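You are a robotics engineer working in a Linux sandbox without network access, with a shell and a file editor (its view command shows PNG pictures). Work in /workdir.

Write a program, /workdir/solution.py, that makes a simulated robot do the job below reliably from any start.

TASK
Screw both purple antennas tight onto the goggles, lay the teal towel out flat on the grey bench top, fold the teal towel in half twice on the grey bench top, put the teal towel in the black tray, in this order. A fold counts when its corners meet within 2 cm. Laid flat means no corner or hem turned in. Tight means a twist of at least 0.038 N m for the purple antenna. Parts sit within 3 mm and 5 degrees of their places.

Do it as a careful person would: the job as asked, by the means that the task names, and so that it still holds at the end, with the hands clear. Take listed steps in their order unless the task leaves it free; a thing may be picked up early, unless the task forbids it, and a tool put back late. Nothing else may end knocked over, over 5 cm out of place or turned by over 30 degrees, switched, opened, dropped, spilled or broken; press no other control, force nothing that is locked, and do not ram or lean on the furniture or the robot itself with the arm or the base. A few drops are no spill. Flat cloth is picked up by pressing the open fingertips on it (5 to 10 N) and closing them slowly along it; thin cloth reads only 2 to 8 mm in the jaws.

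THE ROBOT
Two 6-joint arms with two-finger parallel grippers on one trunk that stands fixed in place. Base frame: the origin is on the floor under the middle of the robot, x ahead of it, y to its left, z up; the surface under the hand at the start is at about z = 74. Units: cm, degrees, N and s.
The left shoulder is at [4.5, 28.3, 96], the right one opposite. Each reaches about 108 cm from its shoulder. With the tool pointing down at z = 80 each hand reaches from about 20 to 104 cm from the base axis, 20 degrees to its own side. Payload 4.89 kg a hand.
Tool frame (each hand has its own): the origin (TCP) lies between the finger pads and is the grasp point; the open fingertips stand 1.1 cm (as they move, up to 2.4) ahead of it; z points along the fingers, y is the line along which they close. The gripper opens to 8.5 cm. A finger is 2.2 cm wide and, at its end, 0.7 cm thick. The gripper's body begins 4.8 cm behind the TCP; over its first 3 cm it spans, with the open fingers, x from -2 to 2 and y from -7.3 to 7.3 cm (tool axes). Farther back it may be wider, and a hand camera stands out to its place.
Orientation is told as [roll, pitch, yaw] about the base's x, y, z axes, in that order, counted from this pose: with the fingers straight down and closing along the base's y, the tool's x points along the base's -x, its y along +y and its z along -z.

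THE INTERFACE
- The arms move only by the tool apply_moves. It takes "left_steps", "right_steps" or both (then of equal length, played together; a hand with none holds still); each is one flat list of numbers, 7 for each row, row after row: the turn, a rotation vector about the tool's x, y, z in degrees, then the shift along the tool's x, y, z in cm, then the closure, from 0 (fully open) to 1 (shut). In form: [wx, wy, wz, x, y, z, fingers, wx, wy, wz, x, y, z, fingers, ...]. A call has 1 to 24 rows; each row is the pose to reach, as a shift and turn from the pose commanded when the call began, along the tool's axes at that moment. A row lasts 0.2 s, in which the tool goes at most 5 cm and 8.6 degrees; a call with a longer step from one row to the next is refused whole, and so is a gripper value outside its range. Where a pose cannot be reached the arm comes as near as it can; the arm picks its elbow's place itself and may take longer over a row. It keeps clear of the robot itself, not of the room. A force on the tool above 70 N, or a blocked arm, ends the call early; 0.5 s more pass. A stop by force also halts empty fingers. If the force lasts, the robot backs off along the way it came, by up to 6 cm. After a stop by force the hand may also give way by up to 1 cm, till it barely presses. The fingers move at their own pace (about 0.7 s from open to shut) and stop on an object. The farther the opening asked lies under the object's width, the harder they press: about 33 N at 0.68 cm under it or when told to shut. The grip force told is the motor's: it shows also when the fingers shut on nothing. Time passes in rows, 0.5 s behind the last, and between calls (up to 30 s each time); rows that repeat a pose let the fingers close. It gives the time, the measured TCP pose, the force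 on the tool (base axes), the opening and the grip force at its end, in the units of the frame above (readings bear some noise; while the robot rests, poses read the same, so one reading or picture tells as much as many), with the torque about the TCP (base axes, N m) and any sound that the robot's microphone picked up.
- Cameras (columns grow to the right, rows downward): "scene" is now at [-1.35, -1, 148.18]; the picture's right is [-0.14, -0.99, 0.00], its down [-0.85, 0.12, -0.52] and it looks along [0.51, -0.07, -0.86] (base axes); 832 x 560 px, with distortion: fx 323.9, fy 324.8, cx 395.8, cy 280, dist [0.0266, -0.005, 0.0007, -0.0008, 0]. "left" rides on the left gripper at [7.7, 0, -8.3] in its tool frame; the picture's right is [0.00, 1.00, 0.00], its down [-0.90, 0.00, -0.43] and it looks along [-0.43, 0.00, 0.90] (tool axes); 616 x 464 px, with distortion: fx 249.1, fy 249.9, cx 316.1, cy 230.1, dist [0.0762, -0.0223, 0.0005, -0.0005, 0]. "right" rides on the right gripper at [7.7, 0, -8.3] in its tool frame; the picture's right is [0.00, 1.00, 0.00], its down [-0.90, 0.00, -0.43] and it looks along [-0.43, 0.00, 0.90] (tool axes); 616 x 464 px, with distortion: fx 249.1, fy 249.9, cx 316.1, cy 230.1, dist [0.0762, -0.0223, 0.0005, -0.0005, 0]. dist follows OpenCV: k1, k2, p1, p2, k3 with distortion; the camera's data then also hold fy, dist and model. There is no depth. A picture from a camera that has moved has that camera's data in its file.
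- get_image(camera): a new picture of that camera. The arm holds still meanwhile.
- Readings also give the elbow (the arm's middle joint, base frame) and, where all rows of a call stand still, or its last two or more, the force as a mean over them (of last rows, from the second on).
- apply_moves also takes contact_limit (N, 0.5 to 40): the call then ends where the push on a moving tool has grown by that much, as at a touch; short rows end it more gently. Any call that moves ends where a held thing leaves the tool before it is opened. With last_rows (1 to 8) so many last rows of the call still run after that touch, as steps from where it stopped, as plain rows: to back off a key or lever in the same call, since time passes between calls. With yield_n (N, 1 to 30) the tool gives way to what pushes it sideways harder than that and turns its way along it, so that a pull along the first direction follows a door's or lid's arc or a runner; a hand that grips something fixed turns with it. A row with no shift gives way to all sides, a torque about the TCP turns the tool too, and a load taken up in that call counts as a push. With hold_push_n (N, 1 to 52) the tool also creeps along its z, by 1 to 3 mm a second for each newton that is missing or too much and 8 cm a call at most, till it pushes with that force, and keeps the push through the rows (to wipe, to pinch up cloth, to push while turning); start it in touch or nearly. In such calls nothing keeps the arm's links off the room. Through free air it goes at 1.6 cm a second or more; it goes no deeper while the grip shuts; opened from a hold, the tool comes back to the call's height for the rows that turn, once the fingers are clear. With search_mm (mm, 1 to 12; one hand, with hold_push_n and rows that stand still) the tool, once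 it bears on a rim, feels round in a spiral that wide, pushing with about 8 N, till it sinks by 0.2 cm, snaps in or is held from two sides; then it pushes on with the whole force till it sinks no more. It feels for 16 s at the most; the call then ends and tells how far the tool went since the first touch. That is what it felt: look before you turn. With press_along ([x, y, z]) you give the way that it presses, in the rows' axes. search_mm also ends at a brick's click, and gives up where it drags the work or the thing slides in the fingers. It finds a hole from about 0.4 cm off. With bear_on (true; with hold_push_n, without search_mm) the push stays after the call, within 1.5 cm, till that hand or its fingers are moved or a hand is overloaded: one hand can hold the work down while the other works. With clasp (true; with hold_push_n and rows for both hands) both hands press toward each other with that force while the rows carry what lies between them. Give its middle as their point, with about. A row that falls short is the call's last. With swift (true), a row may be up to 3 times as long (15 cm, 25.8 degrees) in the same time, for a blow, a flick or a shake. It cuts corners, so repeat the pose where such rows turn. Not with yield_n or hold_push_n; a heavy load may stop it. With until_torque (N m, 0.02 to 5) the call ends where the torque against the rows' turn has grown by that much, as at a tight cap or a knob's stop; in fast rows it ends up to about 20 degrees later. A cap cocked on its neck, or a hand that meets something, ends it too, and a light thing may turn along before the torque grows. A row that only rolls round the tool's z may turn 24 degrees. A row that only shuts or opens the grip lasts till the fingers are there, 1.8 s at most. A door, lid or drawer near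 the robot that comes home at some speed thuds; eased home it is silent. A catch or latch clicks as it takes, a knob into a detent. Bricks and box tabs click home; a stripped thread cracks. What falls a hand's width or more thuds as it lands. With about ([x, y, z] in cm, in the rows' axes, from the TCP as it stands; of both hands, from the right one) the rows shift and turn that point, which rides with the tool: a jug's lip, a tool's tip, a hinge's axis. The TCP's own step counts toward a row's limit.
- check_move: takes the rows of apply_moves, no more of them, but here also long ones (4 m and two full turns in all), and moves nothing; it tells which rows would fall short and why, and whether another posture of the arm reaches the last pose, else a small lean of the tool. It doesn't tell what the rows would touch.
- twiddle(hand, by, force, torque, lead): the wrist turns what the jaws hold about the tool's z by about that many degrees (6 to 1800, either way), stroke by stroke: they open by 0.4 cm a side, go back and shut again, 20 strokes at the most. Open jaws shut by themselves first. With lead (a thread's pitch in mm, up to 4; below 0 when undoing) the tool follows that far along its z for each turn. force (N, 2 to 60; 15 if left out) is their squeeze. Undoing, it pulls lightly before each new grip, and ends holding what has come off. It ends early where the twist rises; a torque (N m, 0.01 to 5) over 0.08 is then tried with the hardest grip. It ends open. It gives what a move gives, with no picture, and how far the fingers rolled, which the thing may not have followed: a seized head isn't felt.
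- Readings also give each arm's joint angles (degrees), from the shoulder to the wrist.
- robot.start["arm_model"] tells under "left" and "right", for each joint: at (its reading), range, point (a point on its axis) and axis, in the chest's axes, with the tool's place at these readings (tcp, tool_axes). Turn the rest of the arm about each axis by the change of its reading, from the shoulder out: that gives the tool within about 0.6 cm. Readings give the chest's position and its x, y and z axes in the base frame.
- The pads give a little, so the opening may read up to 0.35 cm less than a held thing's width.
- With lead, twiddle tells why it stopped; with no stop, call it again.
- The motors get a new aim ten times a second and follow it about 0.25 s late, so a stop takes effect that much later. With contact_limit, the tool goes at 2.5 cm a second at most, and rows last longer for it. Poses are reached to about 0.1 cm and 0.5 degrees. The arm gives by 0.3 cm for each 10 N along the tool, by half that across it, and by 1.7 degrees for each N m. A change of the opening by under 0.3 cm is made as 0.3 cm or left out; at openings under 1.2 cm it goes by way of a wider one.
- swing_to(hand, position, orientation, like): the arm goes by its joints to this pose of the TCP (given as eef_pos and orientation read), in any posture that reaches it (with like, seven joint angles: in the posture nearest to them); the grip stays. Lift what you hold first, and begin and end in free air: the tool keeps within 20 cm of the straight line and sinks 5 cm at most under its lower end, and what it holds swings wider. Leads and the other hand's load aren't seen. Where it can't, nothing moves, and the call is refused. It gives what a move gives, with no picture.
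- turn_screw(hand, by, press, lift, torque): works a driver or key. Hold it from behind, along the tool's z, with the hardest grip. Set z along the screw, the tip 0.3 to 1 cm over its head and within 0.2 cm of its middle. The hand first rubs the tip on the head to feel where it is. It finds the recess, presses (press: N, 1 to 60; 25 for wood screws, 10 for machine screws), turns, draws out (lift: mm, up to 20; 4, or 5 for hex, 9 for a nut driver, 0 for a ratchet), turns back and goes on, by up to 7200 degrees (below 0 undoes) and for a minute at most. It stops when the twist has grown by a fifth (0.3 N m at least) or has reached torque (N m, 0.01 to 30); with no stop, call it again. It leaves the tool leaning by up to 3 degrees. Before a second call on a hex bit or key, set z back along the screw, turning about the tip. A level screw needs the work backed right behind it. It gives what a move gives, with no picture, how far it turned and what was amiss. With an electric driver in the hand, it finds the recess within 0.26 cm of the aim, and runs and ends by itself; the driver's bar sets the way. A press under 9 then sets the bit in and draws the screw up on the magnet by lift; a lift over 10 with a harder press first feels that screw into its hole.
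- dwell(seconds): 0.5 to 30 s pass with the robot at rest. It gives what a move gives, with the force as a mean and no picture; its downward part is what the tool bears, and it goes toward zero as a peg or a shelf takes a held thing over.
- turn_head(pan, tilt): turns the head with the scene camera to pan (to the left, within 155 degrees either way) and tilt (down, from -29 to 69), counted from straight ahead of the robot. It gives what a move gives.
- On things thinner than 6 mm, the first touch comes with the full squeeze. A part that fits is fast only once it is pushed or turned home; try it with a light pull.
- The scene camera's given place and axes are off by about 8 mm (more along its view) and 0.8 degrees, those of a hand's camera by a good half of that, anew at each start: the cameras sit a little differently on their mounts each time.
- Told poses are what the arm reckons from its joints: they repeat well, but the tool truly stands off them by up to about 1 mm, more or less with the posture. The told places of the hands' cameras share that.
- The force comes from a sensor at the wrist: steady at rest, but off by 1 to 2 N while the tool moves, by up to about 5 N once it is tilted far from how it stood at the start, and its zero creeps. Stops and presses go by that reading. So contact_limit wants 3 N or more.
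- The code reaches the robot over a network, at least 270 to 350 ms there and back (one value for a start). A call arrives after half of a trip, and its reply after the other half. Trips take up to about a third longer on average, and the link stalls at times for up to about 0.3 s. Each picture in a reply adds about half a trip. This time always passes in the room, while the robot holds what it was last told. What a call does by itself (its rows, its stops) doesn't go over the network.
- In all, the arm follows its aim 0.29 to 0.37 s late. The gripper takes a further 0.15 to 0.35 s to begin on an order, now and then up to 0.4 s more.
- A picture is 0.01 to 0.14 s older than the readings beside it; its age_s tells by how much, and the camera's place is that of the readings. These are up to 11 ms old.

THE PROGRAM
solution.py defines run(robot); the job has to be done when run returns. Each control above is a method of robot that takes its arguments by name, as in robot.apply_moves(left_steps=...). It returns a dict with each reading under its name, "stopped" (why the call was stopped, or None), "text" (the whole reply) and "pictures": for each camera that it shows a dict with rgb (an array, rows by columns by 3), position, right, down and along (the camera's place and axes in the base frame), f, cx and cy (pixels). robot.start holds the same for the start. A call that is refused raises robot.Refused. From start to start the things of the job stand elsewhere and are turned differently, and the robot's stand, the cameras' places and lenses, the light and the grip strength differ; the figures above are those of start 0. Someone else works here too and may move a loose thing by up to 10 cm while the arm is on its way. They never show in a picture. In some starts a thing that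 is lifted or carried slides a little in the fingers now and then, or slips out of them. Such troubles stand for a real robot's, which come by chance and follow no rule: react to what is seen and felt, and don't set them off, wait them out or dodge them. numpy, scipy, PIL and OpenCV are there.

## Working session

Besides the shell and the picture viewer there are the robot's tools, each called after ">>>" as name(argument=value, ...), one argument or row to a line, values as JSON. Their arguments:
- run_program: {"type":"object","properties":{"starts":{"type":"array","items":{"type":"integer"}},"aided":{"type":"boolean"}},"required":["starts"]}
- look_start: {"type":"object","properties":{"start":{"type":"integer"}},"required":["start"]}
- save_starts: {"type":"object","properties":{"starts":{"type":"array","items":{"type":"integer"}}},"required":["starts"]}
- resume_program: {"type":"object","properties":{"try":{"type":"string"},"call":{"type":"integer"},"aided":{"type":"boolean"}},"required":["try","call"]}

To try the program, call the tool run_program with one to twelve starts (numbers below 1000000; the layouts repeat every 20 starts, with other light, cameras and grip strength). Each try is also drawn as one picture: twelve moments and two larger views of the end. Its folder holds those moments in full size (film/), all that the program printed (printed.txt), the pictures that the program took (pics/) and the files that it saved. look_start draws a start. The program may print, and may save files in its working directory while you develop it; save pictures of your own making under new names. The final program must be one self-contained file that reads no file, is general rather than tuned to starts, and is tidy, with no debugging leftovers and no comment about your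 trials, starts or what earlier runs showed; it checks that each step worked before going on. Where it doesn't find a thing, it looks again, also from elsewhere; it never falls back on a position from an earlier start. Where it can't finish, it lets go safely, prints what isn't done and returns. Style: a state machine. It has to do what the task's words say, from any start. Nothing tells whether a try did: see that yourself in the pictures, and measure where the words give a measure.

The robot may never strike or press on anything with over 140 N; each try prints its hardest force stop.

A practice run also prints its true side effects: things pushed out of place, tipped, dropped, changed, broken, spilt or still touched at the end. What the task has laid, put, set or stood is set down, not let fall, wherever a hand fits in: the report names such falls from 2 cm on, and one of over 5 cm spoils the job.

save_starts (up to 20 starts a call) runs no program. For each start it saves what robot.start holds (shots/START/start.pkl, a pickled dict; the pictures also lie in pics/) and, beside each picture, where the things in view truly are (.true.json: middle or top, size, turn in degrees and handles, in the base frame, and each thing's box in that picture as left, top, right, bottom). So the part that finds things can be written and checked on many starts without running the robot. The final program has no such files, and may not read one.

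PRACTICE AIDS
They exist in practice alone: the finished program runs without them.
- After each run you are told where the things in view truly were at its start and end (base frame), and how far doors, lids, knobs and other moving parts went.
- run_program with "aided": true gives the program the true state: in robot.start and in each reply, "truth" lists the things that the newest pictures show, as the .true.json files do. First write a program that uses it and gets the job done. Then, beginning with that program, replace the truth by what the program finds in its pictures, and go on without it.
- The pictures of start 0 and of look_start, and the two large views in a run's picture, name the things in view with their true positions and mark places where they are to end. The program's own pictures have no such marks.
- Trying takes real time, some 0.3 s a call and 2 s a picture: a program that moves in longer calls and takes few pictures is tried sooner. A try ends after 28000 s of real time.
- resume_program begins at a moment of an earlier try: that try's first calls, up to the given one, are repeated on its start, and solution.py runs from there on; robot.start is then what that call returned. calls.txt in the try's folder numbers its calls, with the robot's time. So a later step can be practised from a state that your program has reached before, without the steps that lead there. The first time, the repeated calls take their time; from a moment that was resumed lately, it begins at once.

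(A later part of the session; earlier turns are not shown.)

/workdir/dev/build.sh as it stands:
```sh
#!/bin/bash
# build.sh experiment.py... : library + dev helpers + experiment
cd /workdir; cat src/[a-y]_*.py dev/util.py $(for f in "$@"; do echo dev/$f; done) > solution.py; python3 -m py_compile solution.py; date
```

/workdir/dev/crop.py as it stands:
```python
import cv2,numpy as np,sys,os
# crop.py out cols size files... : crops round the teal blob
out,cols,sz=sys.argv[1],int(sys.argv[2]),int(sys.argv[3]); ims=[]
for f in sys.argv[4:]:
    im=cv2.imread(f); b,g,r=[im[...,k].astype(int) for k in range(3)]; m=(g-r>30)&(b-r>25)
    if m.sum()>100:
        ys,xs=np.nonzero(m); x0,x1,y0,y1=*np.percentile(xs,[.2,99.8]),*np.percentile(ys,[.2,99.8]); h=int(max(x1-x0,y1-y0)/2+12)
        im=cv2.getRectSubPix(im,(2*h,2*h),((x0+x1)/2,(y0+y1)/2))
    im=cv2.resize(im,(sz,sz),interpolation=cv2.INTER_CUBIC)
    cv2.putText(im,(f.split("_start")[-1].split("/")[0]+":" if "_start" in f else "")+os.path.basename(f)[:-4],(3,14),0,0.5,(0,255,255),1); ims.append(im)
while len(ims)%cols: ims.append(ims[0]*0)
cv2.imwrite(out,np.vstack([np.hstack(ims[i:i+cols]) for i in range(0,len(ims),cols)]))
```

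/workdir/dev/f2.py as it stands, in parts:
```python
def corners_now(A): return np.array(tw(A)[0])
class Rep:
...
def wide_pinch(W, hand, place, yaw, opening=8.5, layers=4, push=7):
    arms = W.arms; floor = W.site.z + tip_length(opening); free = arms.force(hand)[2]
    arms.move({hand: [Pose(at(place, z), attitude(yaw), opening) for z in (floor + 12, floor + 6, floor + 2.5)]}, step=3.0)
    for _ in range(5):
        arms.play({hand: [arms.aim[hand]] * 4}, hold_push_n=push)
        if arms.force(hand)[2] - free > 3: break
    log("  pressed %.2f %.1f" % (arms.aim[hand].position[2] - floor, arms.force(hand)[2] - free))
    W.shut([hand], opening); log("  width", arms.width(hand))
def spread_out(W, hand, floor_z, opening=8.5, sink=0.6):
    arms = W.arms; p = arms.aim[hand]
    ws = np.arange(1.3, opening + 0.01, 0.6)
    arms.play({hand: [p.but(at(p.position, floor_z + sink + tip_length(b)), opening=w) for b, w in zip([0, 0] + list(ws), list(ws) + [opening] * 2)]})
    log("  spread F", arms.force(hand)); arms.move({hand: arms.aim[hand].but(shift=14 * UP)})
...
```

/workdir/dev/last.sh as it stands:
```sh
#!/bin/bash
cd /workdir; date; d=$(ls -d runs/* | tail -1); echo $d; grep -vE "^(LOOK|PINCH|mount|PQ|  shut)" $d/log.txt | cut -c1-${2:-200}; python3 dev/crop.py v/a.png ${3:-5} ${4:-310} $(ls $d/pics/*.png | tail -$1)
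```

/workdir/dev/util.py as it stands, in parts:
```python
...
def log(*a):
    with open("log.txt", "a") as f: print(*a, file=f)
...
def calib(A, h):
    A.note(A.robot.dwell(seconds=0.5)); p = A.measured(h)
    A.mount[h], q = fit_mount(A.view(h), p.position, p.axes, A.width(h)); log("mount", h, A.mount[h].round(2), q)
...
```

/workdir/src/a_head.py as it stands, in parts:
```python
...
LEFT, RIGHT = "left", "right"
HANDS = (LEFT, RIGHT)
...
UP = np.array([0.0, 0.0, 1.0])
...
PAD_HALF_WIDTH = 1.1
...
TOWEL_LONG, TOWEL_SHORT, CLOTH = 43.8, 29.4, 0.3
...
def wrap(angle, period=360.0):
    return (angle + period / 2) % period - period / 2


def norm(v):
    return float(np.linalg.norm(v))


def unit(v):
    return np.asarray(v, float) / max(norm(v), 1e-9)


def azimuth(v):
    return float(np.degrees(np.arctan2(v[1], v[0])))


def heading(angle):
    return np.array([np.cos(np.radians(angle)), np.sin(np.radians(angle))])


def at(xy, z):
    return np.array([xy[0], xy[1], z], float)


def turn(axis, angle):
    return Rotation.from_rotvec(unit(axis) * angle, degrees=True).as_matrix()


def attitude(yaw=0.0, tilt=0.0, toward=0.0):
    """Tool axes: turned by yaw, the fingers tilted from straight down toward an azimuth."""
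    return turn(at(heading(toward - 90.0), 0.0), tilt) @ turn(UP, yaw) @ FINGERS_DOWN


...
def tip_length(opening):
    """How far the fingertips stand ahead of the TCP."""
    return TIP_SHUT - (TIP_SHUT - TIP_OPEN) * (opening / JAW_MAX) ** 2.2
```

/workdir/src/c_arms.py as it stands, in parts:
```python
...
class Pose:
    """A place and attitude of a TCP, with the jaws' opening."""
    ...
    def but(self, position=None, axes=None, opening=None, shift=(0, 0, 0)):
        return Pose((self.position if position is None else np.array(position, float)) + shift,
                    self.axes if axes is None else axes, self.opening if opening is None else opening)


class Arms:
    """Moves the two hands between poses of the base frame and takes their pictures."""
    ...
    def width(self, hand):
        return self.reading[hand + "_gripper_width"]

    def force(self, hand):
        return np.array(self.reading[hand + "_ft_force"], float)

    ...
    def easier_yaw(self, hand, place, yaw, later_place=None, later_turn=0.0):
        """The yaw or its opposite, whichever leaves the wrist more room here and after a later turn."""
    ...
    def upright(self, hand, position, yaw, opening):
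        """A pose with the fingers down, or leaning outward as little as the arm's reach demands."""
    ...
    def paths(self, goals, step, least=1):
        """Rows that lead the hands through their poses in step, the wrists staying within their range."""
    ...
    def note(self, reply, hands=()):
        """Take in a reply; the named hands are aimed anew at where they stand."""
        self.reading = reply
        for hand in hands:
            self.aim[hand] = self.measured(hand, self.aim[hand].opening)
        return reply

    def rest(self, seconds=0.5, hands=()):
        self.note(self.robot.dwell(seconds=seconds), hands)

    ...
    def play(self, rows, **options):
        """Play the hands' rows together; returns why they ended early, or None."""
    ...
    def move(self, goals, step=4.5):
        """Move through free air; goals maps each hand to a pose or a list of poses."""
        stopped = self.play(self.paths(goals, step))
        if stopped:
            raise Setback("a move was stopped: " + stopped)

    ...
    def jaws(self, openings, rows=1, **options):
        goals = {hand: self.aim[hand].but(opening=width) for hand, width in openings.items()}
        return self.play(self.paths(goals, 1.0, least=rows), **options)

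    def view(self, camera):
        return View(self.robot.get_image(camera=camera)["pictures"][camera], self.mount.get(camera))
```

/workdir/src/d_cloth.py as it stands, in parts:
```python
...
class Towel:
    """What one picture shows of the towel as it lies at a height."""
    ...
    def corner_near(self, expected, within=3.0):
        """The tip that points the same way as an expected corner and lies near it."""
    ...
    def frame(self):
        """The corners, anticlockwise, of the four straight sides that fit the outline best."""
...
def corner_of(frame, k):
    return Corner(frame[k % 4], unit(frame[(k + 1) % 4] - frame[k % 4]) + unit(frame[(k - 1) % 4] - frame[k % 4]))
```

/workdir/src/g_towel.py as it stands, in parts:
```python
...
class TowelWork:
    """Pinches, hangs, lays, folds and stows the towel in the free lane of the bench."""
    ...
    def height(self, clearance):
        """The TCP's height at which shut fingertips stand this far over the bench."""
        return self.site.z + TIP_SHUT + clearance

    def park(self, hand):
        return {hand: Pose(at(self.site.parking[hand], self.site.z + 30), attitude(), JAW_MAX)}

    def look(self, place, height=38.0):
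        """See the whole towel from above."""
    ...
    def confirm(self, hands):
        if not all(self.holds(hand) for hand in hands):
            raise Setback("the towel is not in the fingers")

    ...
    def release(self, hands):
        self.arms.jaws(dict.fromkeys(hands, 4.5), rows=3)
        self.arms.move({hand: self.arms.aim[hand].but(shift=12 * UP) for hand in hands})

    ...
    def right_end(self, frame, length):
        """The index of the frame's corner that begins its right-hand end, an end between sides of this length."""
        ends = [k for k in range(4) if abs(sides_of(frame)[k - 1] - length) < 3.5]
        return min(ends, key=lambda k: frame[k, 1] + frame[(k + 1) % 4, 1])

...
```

View /workdir/v/a.png

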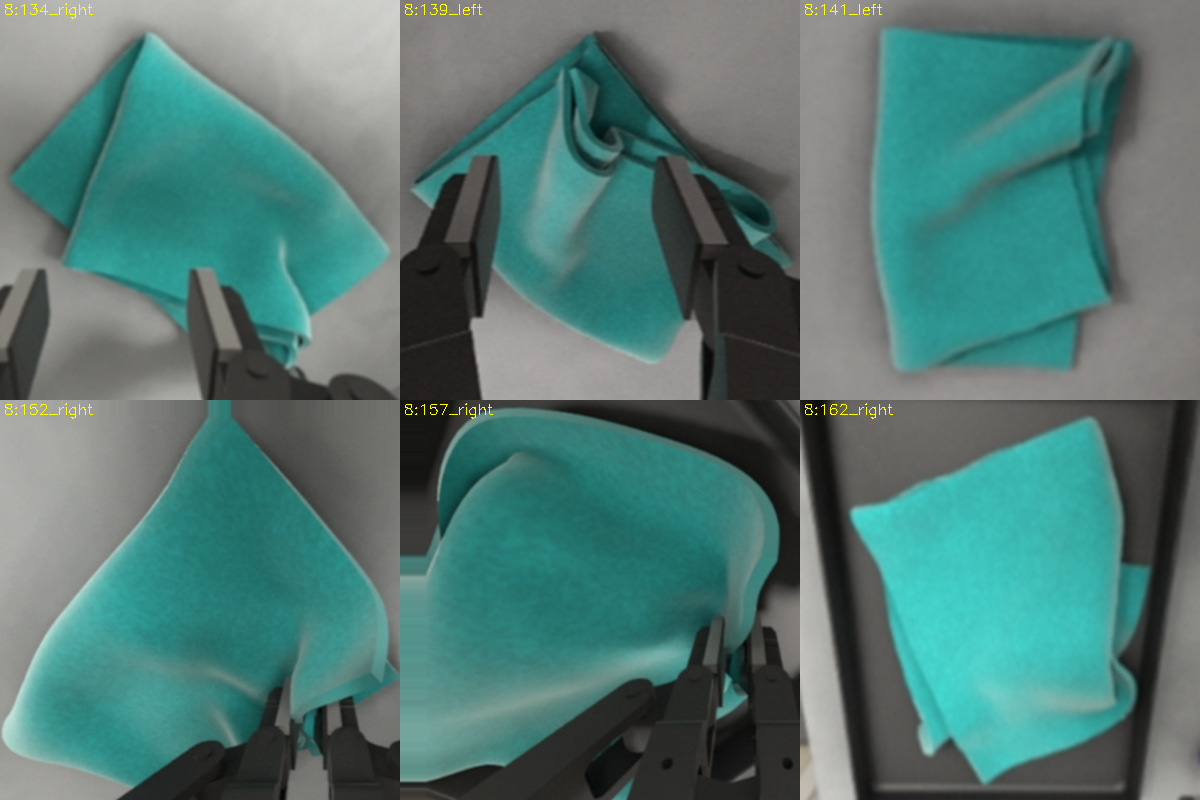

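```bash
cd /workdir; cat >> dev/f2.py <<'EOF'
def lean_pinch(W, corners, leans, layers, bites):
    """pinch with each tool leaning toward the cloth"""
    arms = W.arms; opening = 5.8
    yaws = {h: azimuth(c.inward) for h, c in corners.items()}
    arms.move({h: arms.upright(h, at(c.tip + c.inward, W.site.z + 13), yaws[h], opening) for h, c in corners.items()})
    corners = {h: Towel(arms.view(h), W.site.z + layers * CLOTH).corner_near(c) for h, c in corners.items()}
    axes = {h: attitude(yaws[h], leans[h], yaws[h]) for h in corners}
    def pose(h, spot, w, order=None, roll=0):
        return Pose(spot - axes[h] @ (PAD_HALF_WIDTH * (leans[h] > 0), 0, tip_length(w)), turn(axes[h][:, 2], roll) @ axes[h], w if order is None else order)
    spots = {h: at(c.tip + bites[h] * c.inward, W.site.z) for h, c in corners.items()}
    arms.move({h: [pose(h, spots[h] + z * UP, opening) for z in (8, 5)] for h in corners}, step=3.0); arms.rest()
    free = {h: arms.force(h)[2] for h in corners}
    arms.move({h: pose(h, spots[h] + 0.35 * UP, opening) for h in corners}, step=2.0)
    for _ in range(6):
        need = [h for h in corners if arms.force(h)[2] - free[h] < 4.5]
        if not need: break
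        for h in need: spots[h] = spots[h] - 0.15 * UP
        arms.play({h: [pose(h, spots[h] + 0.35 * UP, opening)] * 2 for h in corners})
    log("  pressed", ["%.2f %.1f" % (spots[h][2] + 0.35 - 74, arms.force(h)[2] - free[h]) for h in corners])
    for _ in range(4):
        widths = [*np.arange(max(map(arms.width, corners)) - 0.45, 1.2, -0.45), *[0.0] * 5]
        rolls = [0.1 * (-1) ** k for k in range(len(widths) - 1)] + [0.0]
        if not arms.play({h: [pose(h, spots[h] + 0.35 * UP, b, w, r) for b, w, r in zip([opening] + widths, widths, rolls)] for h in corners}): break
    for _ in range(3):
        if not arms.play({h: [arms.aim[h].but(shift=rise * UP, opening=0.0) for rise in (1.0, 2.5)] for h in corners}): break
    arms.note(arms.reading, list(corners)); W.confirm(corners); log("  widths", [arms.width(h) for h in corners])
    return corners
def lean_fold(W, frame, first=35, last=75, inset=2.7, high=4.5, slack=1.5, short=6.5, length=TOWEL_SHORT, pics=True):
    arms, site = W.arms, W.site
    k = W.right_end(frame, length)
    corners = {LEFT: corner_of(frame, k), RIGHT: corner_of(frame, k + 1)}
    way, across = unit(frame[k - 1] - frame[k] + frame[(k + 2) % 4] - frame[(k + 1) % 4]), unit(frame[(k + 1) % 4] - frame[k])
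    rep = Rep(arms, frame[k - 1], way, across); rep("START")
    corners = lean_pinch(W, corners, {LEFT: first, RIGHT: 0}, 2, {LEFT: 1.2 if first else 1.0, RIGHT: 1.0}); rep("GRIP")
    held = arms.aim[LEFT]; grip = held.axes.T @ (at(corners[LEFT].tip + 0.4 * corners[LEFT].inward, site.z + 2.5 + 0.3) - held.position)
    c = corners_now(arms); log("  grip", grip.round(1), [(held.axes.T @ (c[i] - held.position)).round(1) for i in rep.order[2:]])
    r0 = arms.aim[RIGHT]; inward = unit(across - way); axis = at(across, 0) * np.sign(np.cross(way, across))
    y0 = azimuth(corners[LEFT].inward); y1 = y0 + wrap(azimuth(-inward) - y0)
    final = attitude(y1, last, azimuth(inward)); rot = Rotation.from_matrix(final @ held.axes.T).as_rotvec()
    def lp(place, z, part):
        ax = Rotation.from_rotvec(rot * part).as_matrix() @ held.axes
        return Pose(at(place, site.z + z) - ax @ grip, ax, 0.0)
    def rp(run, clearance, inn): return arms.upright(RIGHT, at(r0.position[:2] + run * way - inn * across, W.height(clearance)), arms.yaw(RIGHT), 0.0)
    t0 = corners[LEFT].tip
    arms.move({LEFT: [lp(t0 + u * way + v * across, z, p) for u, v, z, p in ((2, 0.4, 6, 0.2), (6, 0.6, 10.5, 0.45), (11, 0.9, 13, 0.7), (16, 1.2, 12.5, 0.9), (21, 1.5, 10, 1))],
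               RIGHT: [rp(u, c, slack * s) for u, c, s in ((2, 5.5, 0.1), (6, 10, 0.4), (11, 12.5, 0.8), (16, 11.5, 1), (20, 9, 1))]}, step=2.5)
    W.confirm(HANDS); rep("MID")
    tip = frame[k - 1]
    if pics: arms.view(LEFT)
    end = tip + inset * inward
    arms.move({LEFT: lp(end - 1.5 * way, high + 2.5, 1), RIGHT: rp(length - 0.7 - short, 4.0, slack)}, step=2.0); rep("RSET")
    W.release([RIGHT]); rep("RFREE")
    arms.move({LEFT: lp(end, high, 1)}, step=1.5); rep("SET")
    if pics: arms.view(LEFT)
    arms.jaws({LEFT: 7.0}, rows=4); rep("OPEN")
    p = arms.aim[LEFT]; arms.move({LEFT: [p.but(shift=at(-3 * inward, 3)), p.but(shift=at(-3 * inward, 12))]}); rep("FOLD2")
    if pics: arms.view(LEFT)
    return rep
def stow4(W, frame, rep, inside=1.8, deep=2.0, opening=8.5, sink=1.0, pics=True):
    arms, site = W.arms, W.site
    k = int(np.argmin(np.linalg.norm(frame - rep.o, axis=1)))
    short_side, long_side = sorted((frame[(k + 1) % 4] - frame[k], frame[k - 1] - frame[k]), key=norm)
    along, side = unit(long_side), unit(short_side)
    turning = wrap(site.tray_heading + 180.0 - azimuth(along))
    trail, lateral = heading(azimuth(along) + turning), heading(azimuth(side) + turning); length = norm(long_side)
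    off = inside + opening / 2
    end = site.tray - (length / 2 - deep) * trail - (norm(short_side) / 2 - off) * lateral
    yaw = arms.easier_yaw(RIGHT, frame[k], azimuth(along), end, turning)
    arms.move(W.park(LEFT))
    rep.o, rep.w, rep.a = frame[k] + deep * along + off * side, along, side; rep("BEFORE")
    wide_pinch(W, RIGHT, rep.o, yaw, opening); rep("SGRIP")
    if pics: arms.view(RIGHT)
    here, start = arms.aim[RIGHT].position[:2], end + (length - 6) * trail
    def pose(place, clearance, angle): return arms.upright(RIGHT, at(place, W.height(clearance)), angle, 0.0)
    arms.move({RIGHT: [pose(here + 0.3 * long_side, 0.6 * length, yaw), pose(here + 0.5 * long_side, length + 10, yaw),
                       pose(start, length + 10, yaw + turning), pose(start, length + 1, yaw + turning)]}, step=3.5)
    W.confirm([RIGHT]); rep.o, rep.w, rep.a = end, trail, lateral; rep("HANG")
    if pics: arms.view("scene")
    arms.move({RIGHT: [pose(start - 6 * trail, length - 7, yaw + turning), pose(end + 3 * trail, 4.5, yaw + turning), pose(end, 2.0, yaw + turning)]}, step=2.5)
    rep("STOWED")
    if pics: arms.view(RIGHT)
    spread_out(W, RIGHT, 74.4, opening, sink); rep("FREE")
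    arms.move({RIGHT: arms.upright(RIGHT, at(site.tray - (3, 0), 102), 0, 8.5)}); arms.view(RIGHT)
EOF
cat > dev/e17.py <<'EOF'
BITE, SHARP = 0.6, 0.9
class S: z = 74.0; parking = {LEFT: (42, 50), RIGHT: (45, -30)}; near = 37; right = 4.2; tray = np.array([48.9, -41.8]); tray_heading = 0.0
def run(robot):
    A = Arms(robot); W = TowelWork(A, S); calib(A, LEFT); calib(A, RIGHT)
    f = Towel(A.view(LEFT), 74.6).frame()
    rep = lean_fold(W, f)
    t = W.look(f.mean(axis=0)); stow4(W, t.frame(), rep)
EOF
dev/build.sh f2.py e17.py
```

```text
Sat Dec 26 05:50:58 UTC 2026
```

>>> resume_program(
  try="013_start8",
  call=86,
  aided=true,
)

```text
start 8: the program crashed; ended at 218 s after 18 calls; force stops 0; side effects: pit towel is still touched; picture: runs/024_start8/film.png
truly, at the start (base frame, cm): video goggles middle [43.9, -14.4, 76.6], turned 91.0 degrees; purple antenna middle [68.0, -19.1, 74.8], turned -11.0 degrees; purple antenna middle [59.5, -23.6, 75.4], turned 4.0 degrees; teal towel middle [51.7, 3.7, 76.6], its own corners [[50.4, 6.2, 74.3], [44.9, -5.7, 74.4], [57.4, -6.0, 78.8], [44.0, 16.4, 74.3]], 24% lying open; grey bench top top [64.9, 26.0, 74.0], turned -90.0 degrees; black tray top [48.9, -41.8, 74.4], turned -90.0 degrees; black tray middle [48.9, -41.8, 75.7], turned -90.0 degrees; antenna holder middle [60.7, -17.4, 74.9], turned -88.0 degrees
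truly, at the end (base frame, cm): video goggles middle [43.9, -14.4, 76.6], turned 91.0 degrees; teal towel middle [55.4, 22.7, 77.4], its own corners [[46.3, 18.4, 86.5], [45.0, 32.9, 75.0], [44.9, 33.3, 74.3], [46.3, 18.0, 86.9]], 30% lying open; grey bench top top [64.9, 26.0, 74.0], turned -90.0 degrees; black tray top [48.9, -41.8, 74.4], turned -90.0 degrees; antenna holder middle [60.7, -17.4, 74.9], turned -88.0 degrees
Traceback (most recent call last):
  File "solution.py", line 1054, in run
    rep = lean_fold(W, f)
  File "solution.py", line 1010, in lean_fold
    arms.move({LEFT: [lp(t0 + u * way + v * across, z, p) for u, v, z, p in ((2, 0.4, 6, 0.2), (6, 0.6, 10.5, 0.45), (11, 0.9, 13, 0.7), (16, 1.2, 12.5, 0.9), (21, 1.5, 10, 1))],
    ~~~~~~~~~^^^^^^^^^^^^^^^^^^^^^^^^^^^^^^^^^^^^^^^^^^^^^^^^^^^^^^^^^^^^^^^^^^^^^^^^^^^^^^^^^^^^^^^^^^^^^^^^^^^^^^^^^^^^^^^^^^^^^^^^^^^^^^^^^^^^^^^^^^^^^^^^^^^^^^^^^^^^^^^^^^^^^
  File "solution.py", line 351, in move
    raise Setback("a move was stopped: " + stopped)
<run_path>.Setback: a move was stopped: the arm fell short
```

```bash
cd /workdir; dev/last.sh 8 400 4 350
```

```text
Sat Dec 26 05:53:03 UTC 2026
runs/024_start8
START C(0.2 0.2 0.3) D(-0.0 0.6 1.1) B(-28.5 0.9 0.9) A(-29.4 0.7 0.3) max 29.6 (0.52, 75.5) F 0.3
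  pressed ['-0.10 5.1', '-0.10 5.6']
  widths [0.6, 0.35]
GRIP C(-0.2 0.1 0.3) D(-0.6 0.2 0.9) B(-28.7 1.3 3.1) A(-29.2 0.8 2.6) max 29.0 (0.49, 78.5) F 2.7
  grip [ 1.4 -0.   1.7] [array([ 1. , -0. ,  1.6]), array([1.8, 0. , 1.6])]
STOP the arm fell short t: 218.0 | left_eef_pos: [45.19, 19.83, 86.42] | left_orientation: [-25.4, 55.1, 101.9] | left_ft_force: [3.1, 0.5, -1.8] | left_torque: [-0.15, 0.03, -0.37] | left_gripper_width: 0.47 | left_grasp_force: 24.3 | left_joint angles: [-15.8, 34.5, 0.0, 159.7, 230.4, 39.8, 117.0] | left_elbow: [29.4, 47.9, 130.99] | left hand out of reach, approached as far as the arm can: row 
```

View /workdir/v/a.png

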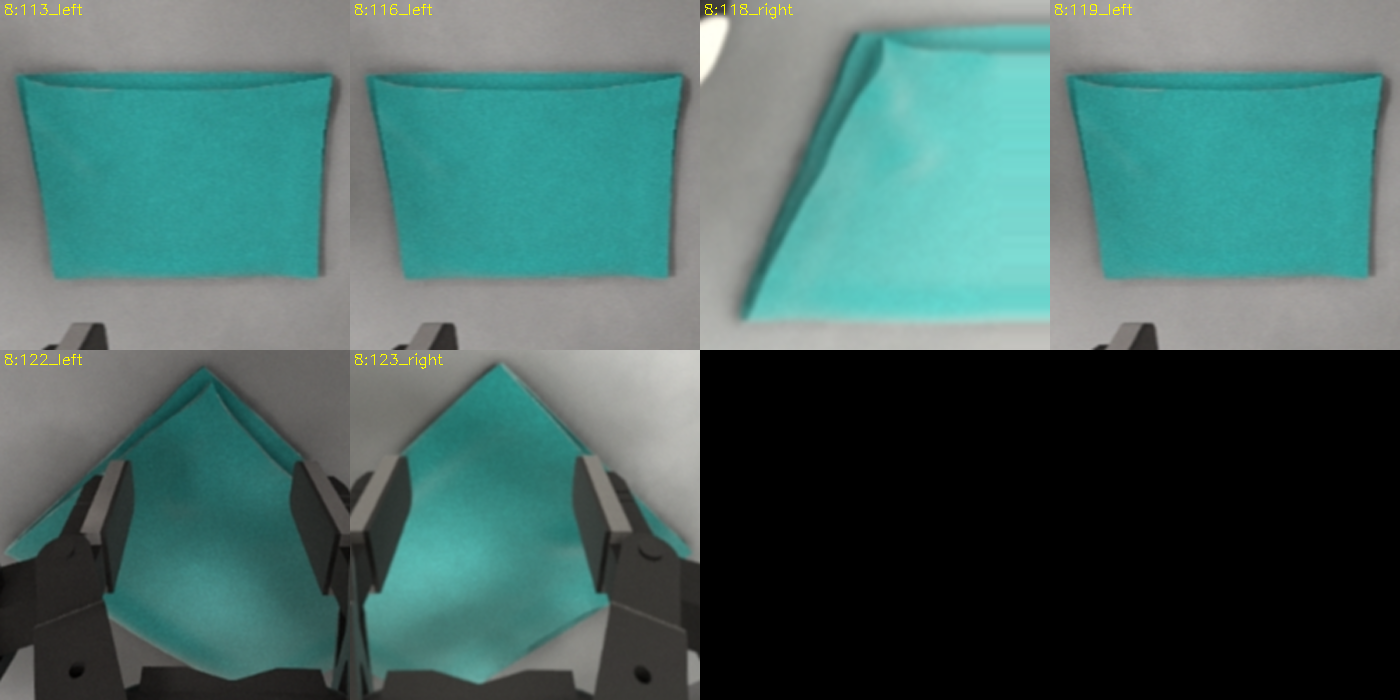

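```bash
cd /workdir; grep STOP runs/024_start8/log.txt | cut -c280-900; python3 - <<'EOF'
import pickle,numpy as np
s=pickle.load(open('shots/8/start.pkl','rb'))
for h in ('left','right'):
    m=s['arm_model'][h]; print(h, {k:v for k,v in m.items() if k!='joints'} if isinstance(m,dict) else m)
    for j in m.get('joints',[]): print(j)
EOF
```

```text
, 230.4, 39.8, 117.0] | left_elbow: [29.4, 47.9, 130.99] | left hand out of reach, approached as far as the arm can: row 17 (row 17: the arm would meet the robot's body; short by 0.8 cm and 5.0 degrees) | right_eef_pos: [64.3, 19.54, 88.2] | right_orientation: [-0.1, 0.2, 136.0] | right_ft_force: [-0.1, -1.0, 0.5] | right_torque: [0.1, 0.04, 0.03] | right_gripper_width: 0.35 | right_grasp_force: 2.6 | right_joint angles: [37.5, 55.9, 0.0, 45.1, 101.1, 90.2, -98.5] | right_elbow: [33.51, -20.0, 119.78] | left joints allow a turn about the tool's z of: [290.0, -50.0] | right joints allow a turn about the tool's z of
left {'at': [0.23, 21.85, 0.0, 82.86, 104.7, 90.0, 0.25], 'range': [[-170.0, 170.0], [-95.0, 112.0], [0.0, 0.0], [2.0, 164.0], [-66.0, 273.0], [-170.0, 170.0], [-175.0, 175.0]], 'point': [[6.0, 42.0, 0.0], [5.95, 28.2, 0.0], [5.95, 28.2, 0.0], [21.82, 41.24, 39.45], [59.73, 41.09, 29.49], [59.68, 28.39, 29.49], [69.68, 28.35, 19.49]], 'axis': [[0.0, 0.0, -1.0], [0.004, 1.0, 0.0], [0.0, 0.0, 0.0], [0.004, 1.0, 0.0], [-0.004, -1.0, 0.0], [1.0, -0.004, -0.0002], [0.0002, -0.0001, 1.0]], 'slides': [False, False, False, False, False, False, False], 'tcp': [69.67, 28.35, 5.29], 'tool_axes': [[-1.0, -0.0004, 0.0002], [-0.0004, 1.0, 0.0001], [-0.0002, 0.0001, -1.0]]}
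right {'at': [-6.12, 5.49, 0.0, 93.53, 99.04, 90.0, -6.16], 'range': [[-170.0, 170.0], [-95.0, 112.0], [0.0, 0.0], [2.0, 164.0], [-66.0, 273.0], [-170.0, 170.0], [-175.0, 175.0]], 'point': [[6.0, -42.0, 0.0], [7.47, -28.28, 0.0], [7.47, -28.28, 0.0], [10.12, -41.74, 42.3], [48.61, -45.86, 36.16], [49.97, -33.23, 36.16], [59.91, -34.3, 26.16]], 'axis': [[0.0, 0.0, 1.0], [0.1065, 0.9943, 0.0], [0.0, 0.0, 0.0], [0.1065, 0.9943, 0.0], [-0.1065, -0.9943, 0.0], [-0.9943, 0.1065, -0.0004], [0.0004, 0.0, -1.0]], 'slides': [False, False, False, False, False, False, False], 'tcp': [59.92, -34.3, 11.96], 'tool_axes': [[-1.0, -0.0008, -0.0004], [-0.0008, 1.0, 0.0], [0.0004, 0.0, -1.0]]}
```

```bash
cd /workdir; cat >> dev/f2.py <<'EOF'
def slide(W, frame, shift):
    arms = W.arms; m = frame.mean(axis=0); sp = {LEFT: m + (0, 10), RIGHT: m - (0, 10)}
    arms.move({h: [Pose(at(p, z), attitude(0), 6.0) for z in (90, 80, 77.2)] for h, p in sp.items()})
    arms.play({h: [arms.aim[h]] * 6 for h in HANDS}, hold_push_n=4)
    arms.play(arms.paths({h: arms.aim[h].but(shift=at(shift, 0)) for h in HANDS}, 1.5))
    arms.move({h: arms.aim[h].but(shift=12 * UP) for h in HANDS})
    return W.look(m + shift).frame()
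EOF
sed -i 's/    rep = lean_fold(W, f)/    f = slide(W, f, np.array([12.0, -4.0])); rep = lean_fold(W, f, last=70)/' dev/e17.py; dev/build.sh f2.py e17.py
```

```text
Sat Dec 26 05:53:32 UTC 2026
```

>>> resume_program(
  try="013_start8",
  call=86,
  aided=true,
)

```text
start 8: the program crashed; ended at 241 s after 29 calls; force stops 0; side effects: pit towel is still touched; picture: runs/025_start8/film.png
truly, at the start (base frame, cm): video goggles middle [43.9, -14.4, 76.6], turned 91.0 degrees; purple antenna middle [68.0, -19.1, 74.8], turned -11.0 degrees; purple antenna middle [59.5, -23.6, 75.4], turned 4.0 degrees; teal towel middle [51.7, 3.7, 76.6], its own corners [[50.4, 6.2, 74.3], [44.9, -5.7, 74.4], [57.4, -6.0, 78.8], [44.0, 16.4, 74.3]], 24% lying open; grey bench top top [64.9, 26.0, 74.0], turned -90.0 degrees; black tray top [48.9, -41.8, 74.4], turned -90.0 degrees; black tray middle [48.9, -41.8, 75.7], turned -90.0 degrees; antenna holder middle [60.7, -17.4, 74.9], turned -88.0 degrees
truly, at the end (base frame, cm): video goggles middle [43.9, -14.4, 76.6], turned 91.0 degrees; purple antenna middle [68.0, -19.1, 74.8], turned -11.0 degrees; purple antenna middle [59.5, -23.6, 75.4], turned 4.0 degrees; teal towel middle [67.1, 22.5, 75.4], its own corners [[58.6, 27.2, 79.4], [57.1, 29.8, 74.9], [56.8, 29.8, 74.3], [58.5, 27.2, 80.0]], 26% lying open; grey bench top top [64.9, 26.0, 74.0], turned -90.0 degrees; black tray top [48.9, -41.8, 74.4], turned -90.0 degrees
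Traceback (most recent call last):
  File "solution.py", line 1061, in run
    f = slide(W, f, np.array([12.0, -4.0])); rep = lean_fold(W, f, last=70)
                                                   ~~~~~~~~~^^^^^^^^^^^^^^^
  File "solution.py", line 1018, in lean_fold
    arms.move({LEFT: lp(end, high, 1)}, step=1.5); rep("SET")
    ~~~~~~~~~^^^^^^^^^^^^^^^^^^^^^^^^^^^^^^^^^^^^
  File "solution.py", line 351, in move
    raise Setback("a move was stopped: " + stopped)
<run_path>.Setback: a move was stopped: stopped in row 2 (left hand): the arm was blocked (forearm on something outside); the commanded pose is now the measured one
```

```bash
cd /workdir; dev/last.sh 8 500 4 350
```

```text
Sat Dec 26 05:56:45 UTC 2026
runs/025_start8
START C(0.1 0.3 0.3) D(-0.1 0.6 1.1) B(-28.8 0.5 0.9) A(-29.7 0.3 0.3) max 29.8 (0.52, 75.7) F 0.4
  pressed ['-0.10 5.3', '-0.10 5.8']
  widths [0.4, 0.47]
GRIP C(-0.4 -0.1 0.3) D(-0.4 0.2 1.0) B(-28.9 1.3 3.1) A(-29.5 0.7 2.6) max 29.1 (0.48, 78.4) F 2.6
  grip [1.6 0.1 1.5] [array([ 0.9, -0.1,  1.6]), array([ 1.9, -0. ,  1.5])]
MID C(-0.3 -0.1 0.3) D(-0.4 0.3 1.1) B(-8.3 1.5 9.3) A(-8.2 1.4 9.9) max 8.2 (0.28, 84.0) F 4.6
RSET C(-0.3 0.0 0.3) D(-0.3 0.3 1.1) B(-3.2 1.8 6.3) A(-3.1 1.7 6.9) max 3.4 (0.26, 80.9) F 4.3
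RFREE C(-0.3 0.0 0.3) D(-0.3 0.3 1.1) B(-3.2 1.8 6.3) A(-3.1 1.7 6.9) max 3.4 (0.26, 80.9) F 4.3
STOP stopped in row 2 (left hand): the arm was blocked (forearm on something outside); the commanded pose is now the measured one t: 240.4 | left_eef_pos: [57.34, 28.24, 79.2] | left_orientation: [0.2, 69.8, 136.3] | left_ft_force: [2.8, -0.5, -2.6] | left_torque: [-0.27, -0.16, -0.29] | left_gripper_width: 0.33 | left_grasp_force: 24.8 | left_joint angles: [-25.8, 58.4, 0.0, 138.1, 239.7, 28.3, 137.0] | left_elbow: [38.91, 57.09, 118.29] | right_eef_pos: [76.04, 23.16, 92.39] | right_orientatio
```

```bash
cd /workdir; sed -i 's/    f = slide(W, f.*$/    rep = twist_fold3(W, f, side=-1.2, back=0.6, pics=False)/' dev/e17.py; dev/build.sh f2.py e17.py
```

```text
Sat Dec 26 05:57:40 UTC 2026
```

>>> resume_program(
  try="013_start8",
  call=86,
  aided=true,
)

```text
start 8: the program ran to its end; ended at 278 s after 41 calls; force stops 0; side effects: none; picture: runs/026_start8/film.png
truly, at the start (base frame, cm): video goggles middle [43.9, -14.4, 76.6], turned 91.0 degrees; purple antenna middle [68.0, -19.1, 74.8], turned -11.0 degrees; purple antenna middle [59.5, -23.6, 75.4], turned 4.0 degrees; teal towel middle [51.7, 3.7, 76.6], its own corners [[50.4, 6.2, 74.3], [44.9, -5.7, 74.4], [57.4, -6.0, 78.8], [44.0, 16.4, 74.3]], 24% lying open; grey bench top top [64.9, 26.0, 74.0], turned -90.0 degrees; black tray top [48.9, -41.8, 74.4], turned -90.0 degrees; black tray middle [48.9, -41.8, 75.7], turned -90.0 degrees; antenna holder middle [60.7, -17.4, 74.9], turned -88.0 degrees
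truly, at the end (base frame, cm): video goggles middle [43.9, -14.4, 76.6], turned 91.0 degrees; purple antenna middle [68.0, -19.1, 74.8], turned -11.0 degrees; purple antenna middle [59.5, -23.6, 75.4], turned 4.0 degrees; teal towel middle [49.9, -41.9, 76.1], its own corners [[58.7, -48.8, 76.3], [59.1, -48.3, 75.2], [59.3, -48.1, 74.7], [60.4, -46.4, 75.2]], 24% lying open; grey bench top top [64.9, 26.0, 74.0], turned -90.0 degrees; black tray top [48.9, -41.8, 74.4], turned -90.0 degrees; black tray middle [48.9, -41.8, 75.7], turned -90.0 degrees; antenna holder middle [60.7, -17.4, 74.9], turned -88.0 degrees
```

```bash
cd /workdir; dev/last.sh 5 200 5 310
```

```text
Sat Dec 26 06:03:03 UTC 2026
runs/026_start8
START C(0.2 0.2 0.3) D(-0.0 0.6 1.1) B(-28.5 0.9 0.9) A(-29.4 0.7 0.3) max 29.6 (0.52, 75.5) F 0.4
  pressed ['0.04 9.4', '0.09 6.1'] 202.4
GRIP C(0.2 0.2 0.3) D(-0.0 0.6 1.0) B(-28.3 1.4 2.8) A(-28.7 1.2 2.5) max 28.9 (0.48, 78.2) F 0.7
MID C(0.2 0.2 0.3) D(-0.0 0.6 1.1) B(-8.7 1.1 9.7) A(-8.4 0.8 9.3) max 8.9 (0.28, 85.7) F 0.8
SET C(0.9 0.5 0.3) D(0.8 0.7 0.9) B(-1.0 -0.6 2.0) A(-0.7 -0.9 1.6) max 2.2 (0.26, 81.9) F 0.8
LFREE C(1.0 0.5 0.3) D(0.9 0.7 0.9) B(1.6 1.7 1.9) A(-0.5 -0.1 2.2) max 2.8 (0.26, 81.8) F 0.5
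RSET C(1.0 0.5 0.3) D(0.9 0.7 0.9) B(1.6 1.5 2.2) A(-0.5 -0.1 2.4) max 2.6 (0.27, 79.3) F 0.5
FOLD2 C(1.0 0.5 0.3) D(0.9 0.7 0.9) B(1.5 1.4 2.3) A(-0.5 -0.2 2.4) max 2.6 (0.27, 78.2) F 0.5
BEFORE C(-1.5 -5.5 0.3) D(-1.3 -5.4 0.9) B(-0.6 -6.0 2.3) A(-2.2 -4.0 2.4) max 2.6 (0.27, 78.2) F 0.8
  pressed 1.24 5.5
  width 1.73
SGRIP C(-1.5 -0.8 1.1) D(-1.3 -1.5 1.7) B(-0.8 -2.3 2.2) A(-2.2 -0.7 5.0) max 2.2 (0.21, 81.2) F 0.8
HANG C(14.8 -0.2 20.6) D(14.9 -1.1 21.5) B(15.4 -1.6 21.8) A(14.2 0.2 24.7) max 2.2 (0.11, 100.5) F 0.7
STOWED C(-1.2 -1.7 0.6) D(-1.0 -1.7 1.0) B(-0.7 -2.2 1.1) A(-1.8 -0.4 3.9) max 2.1 (0.2, 80.0) F 0.5
  spread F [-0.8  0.   4.4]
FREE C(-1.3 -4.6 0.7) D(-1.1 -4.8 1.2) B(-0.7 -5.3 2.3) A(-2.4 -2.9 1.2) max 2.9 (0.24, 78.8) F 0.6
```

View /workdir/v/a.png

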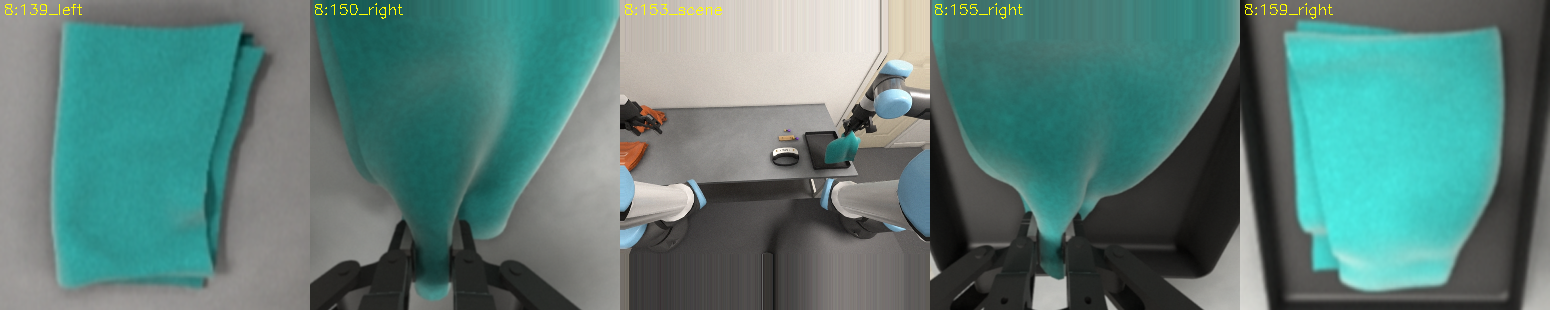

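```bash
cd /workdir; sed -i 's/    rep = twist_fold3(W, f.*$/    f = slide(W, f, np.array([12.0, -4.0])); rep = lean_fold(W, f, last=55, inset=3.3, high=4.8)/; s/; stow4(W, t.frame(), rep)//' dev/e17.py; dev/build.sh f2.py e17.py
```

```text
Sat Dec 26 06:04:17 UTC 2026
```

>>> resume_program(
  try="013_start8",
  call=86,
  aided=true,
)

```text
start 8: the program ran to its end; ended at 251 s after 35 calls; force stops 0; side effects: none; picture: runs/027_start8/film.png
truly, at the start (base frame, cm): video goggles middle [43.9, -14.4, 76.6], turned 91.0 degrees; purple antenna middle [68.0, -19.1, 74.8], turned -11.0 degrees; purple antenna middle [59.5, -23.6, 75.4], turned 4.0 degrees; teal towel middle [51.7, 3.7, 76.6], its own corners [[50.4, 6.2, 74.3], [44.9, -5.7, 74.4], [57.4, -6.0, 78.8], [44.0, 16.4, 74.3]], 24% lying open; grey bench top top [64.9, 26.0, 74.0], turned -90.0 degrees; black tray top [48.9, -41.8, 74.4], turned -90.0 degrees; black tray middle [48.9, -41.8, 75.7], turned -90.0 degrees; antenna holder middle [60.7, -17.4, 74.9], turned -88.0 degrees
truly, at the end (base frame, cm): video goggles middle [43.9, -14.4, 76.6], turned 91.0 degrees; purple antenna middle [68.0, -19.1, 74.8], turned -11.0 degrees; purple antenna middle [59.5, -23.6, 75.4], turned 4.0 degrees; teal towel middle [66.6, 22.7, 75.2], its own corners [[55.0, 28.9, 74.9], [57.0, 30.0, 74.9], [56.8, 30.0, 74.3], [55.1, 27.7, 76.0]], 27% lying open; grey bench top top [64.9, 26.0, 74.0], turned -90.0 degrees; black tray top [48.9, -41.8, 74.4], turned -90.0 degrees; black tray middle [48.9, -41.8, 75.7], turned -90.0 degrees; antenna holder middle [60.7, -17.4, 74.9], turned -88.0 degrees
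```

```bash
cd /workdir; dev/last.sh 4 200 4 380
```

```text
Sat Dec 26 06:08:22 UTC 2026
runs/027_start8
START C(0.1 0.2 0.3) D(-0.1 0.6 1.1) B(-28.7 0.5 0.9) A(-29.6 0.3 0.3) max 29.7 (0.52, 75.7) F 0.7
  pressed ['-0.10 5.2', '-0.10 5.3']
  widths [0.4, 0.47]
GRIP C(-0.3 -0.0 0.3) D(-0.4 0.3 1.0) B(-28.9 1.3 3.2) A(-29.5 0.6 2.7) max 29.1 (0.49, 78.5) F 2.4
  grip [1.6 0.1 1.6] [array([ 0.8, -0.1,  1.6]), array([1.9, 0. , 1.5])]
MID C(-0.3 -0.0 0.3) D(-0.4 0.3 1.1) B(-8.1 1.3 9.5) A(-8.2 1.4 10.2) max 7.9 (0.28, 84.2) F 5.6
RSET C(-0.2 -0.0 0.3) D(-0.3 0.3 1.1) B(-3.5 2.0 6.7) A(-3.5 2.0 7.4) max 3.8 (0.26, 81.4) F 3.7
RFREE C(-0.2 -0.0 0.3) D(-0.3 0.3 1.1) B(-3.5 2.0 6.7) A(-3.5 2.0 7.3) max 3.8 (0.26, 81.3) F 3.3
SET C(0.3 0.1 0.2) D(0.3 0.3 0.8) B(-2.0 2.1 4.3) A(-2.0 2.2 4.9) max 3.1 (0.26, 79.1) F 3.1
OPEN C(0.4 0.1 0.3) D(0.4 0.3 1.0) B(-1.7 -0.1 4.8) A(-3.5 -0.1 6.2) max 4.0 (0.26, 80.2) F 2.6
FOLD2 C(0.4 0.1 0.3) D(0.4 0.3 0.9) B(-0.6 -1.7 0.9) A(-1.8 -1.6 2.0) max 3.0 (0.27, 77.5) F 3.6
```

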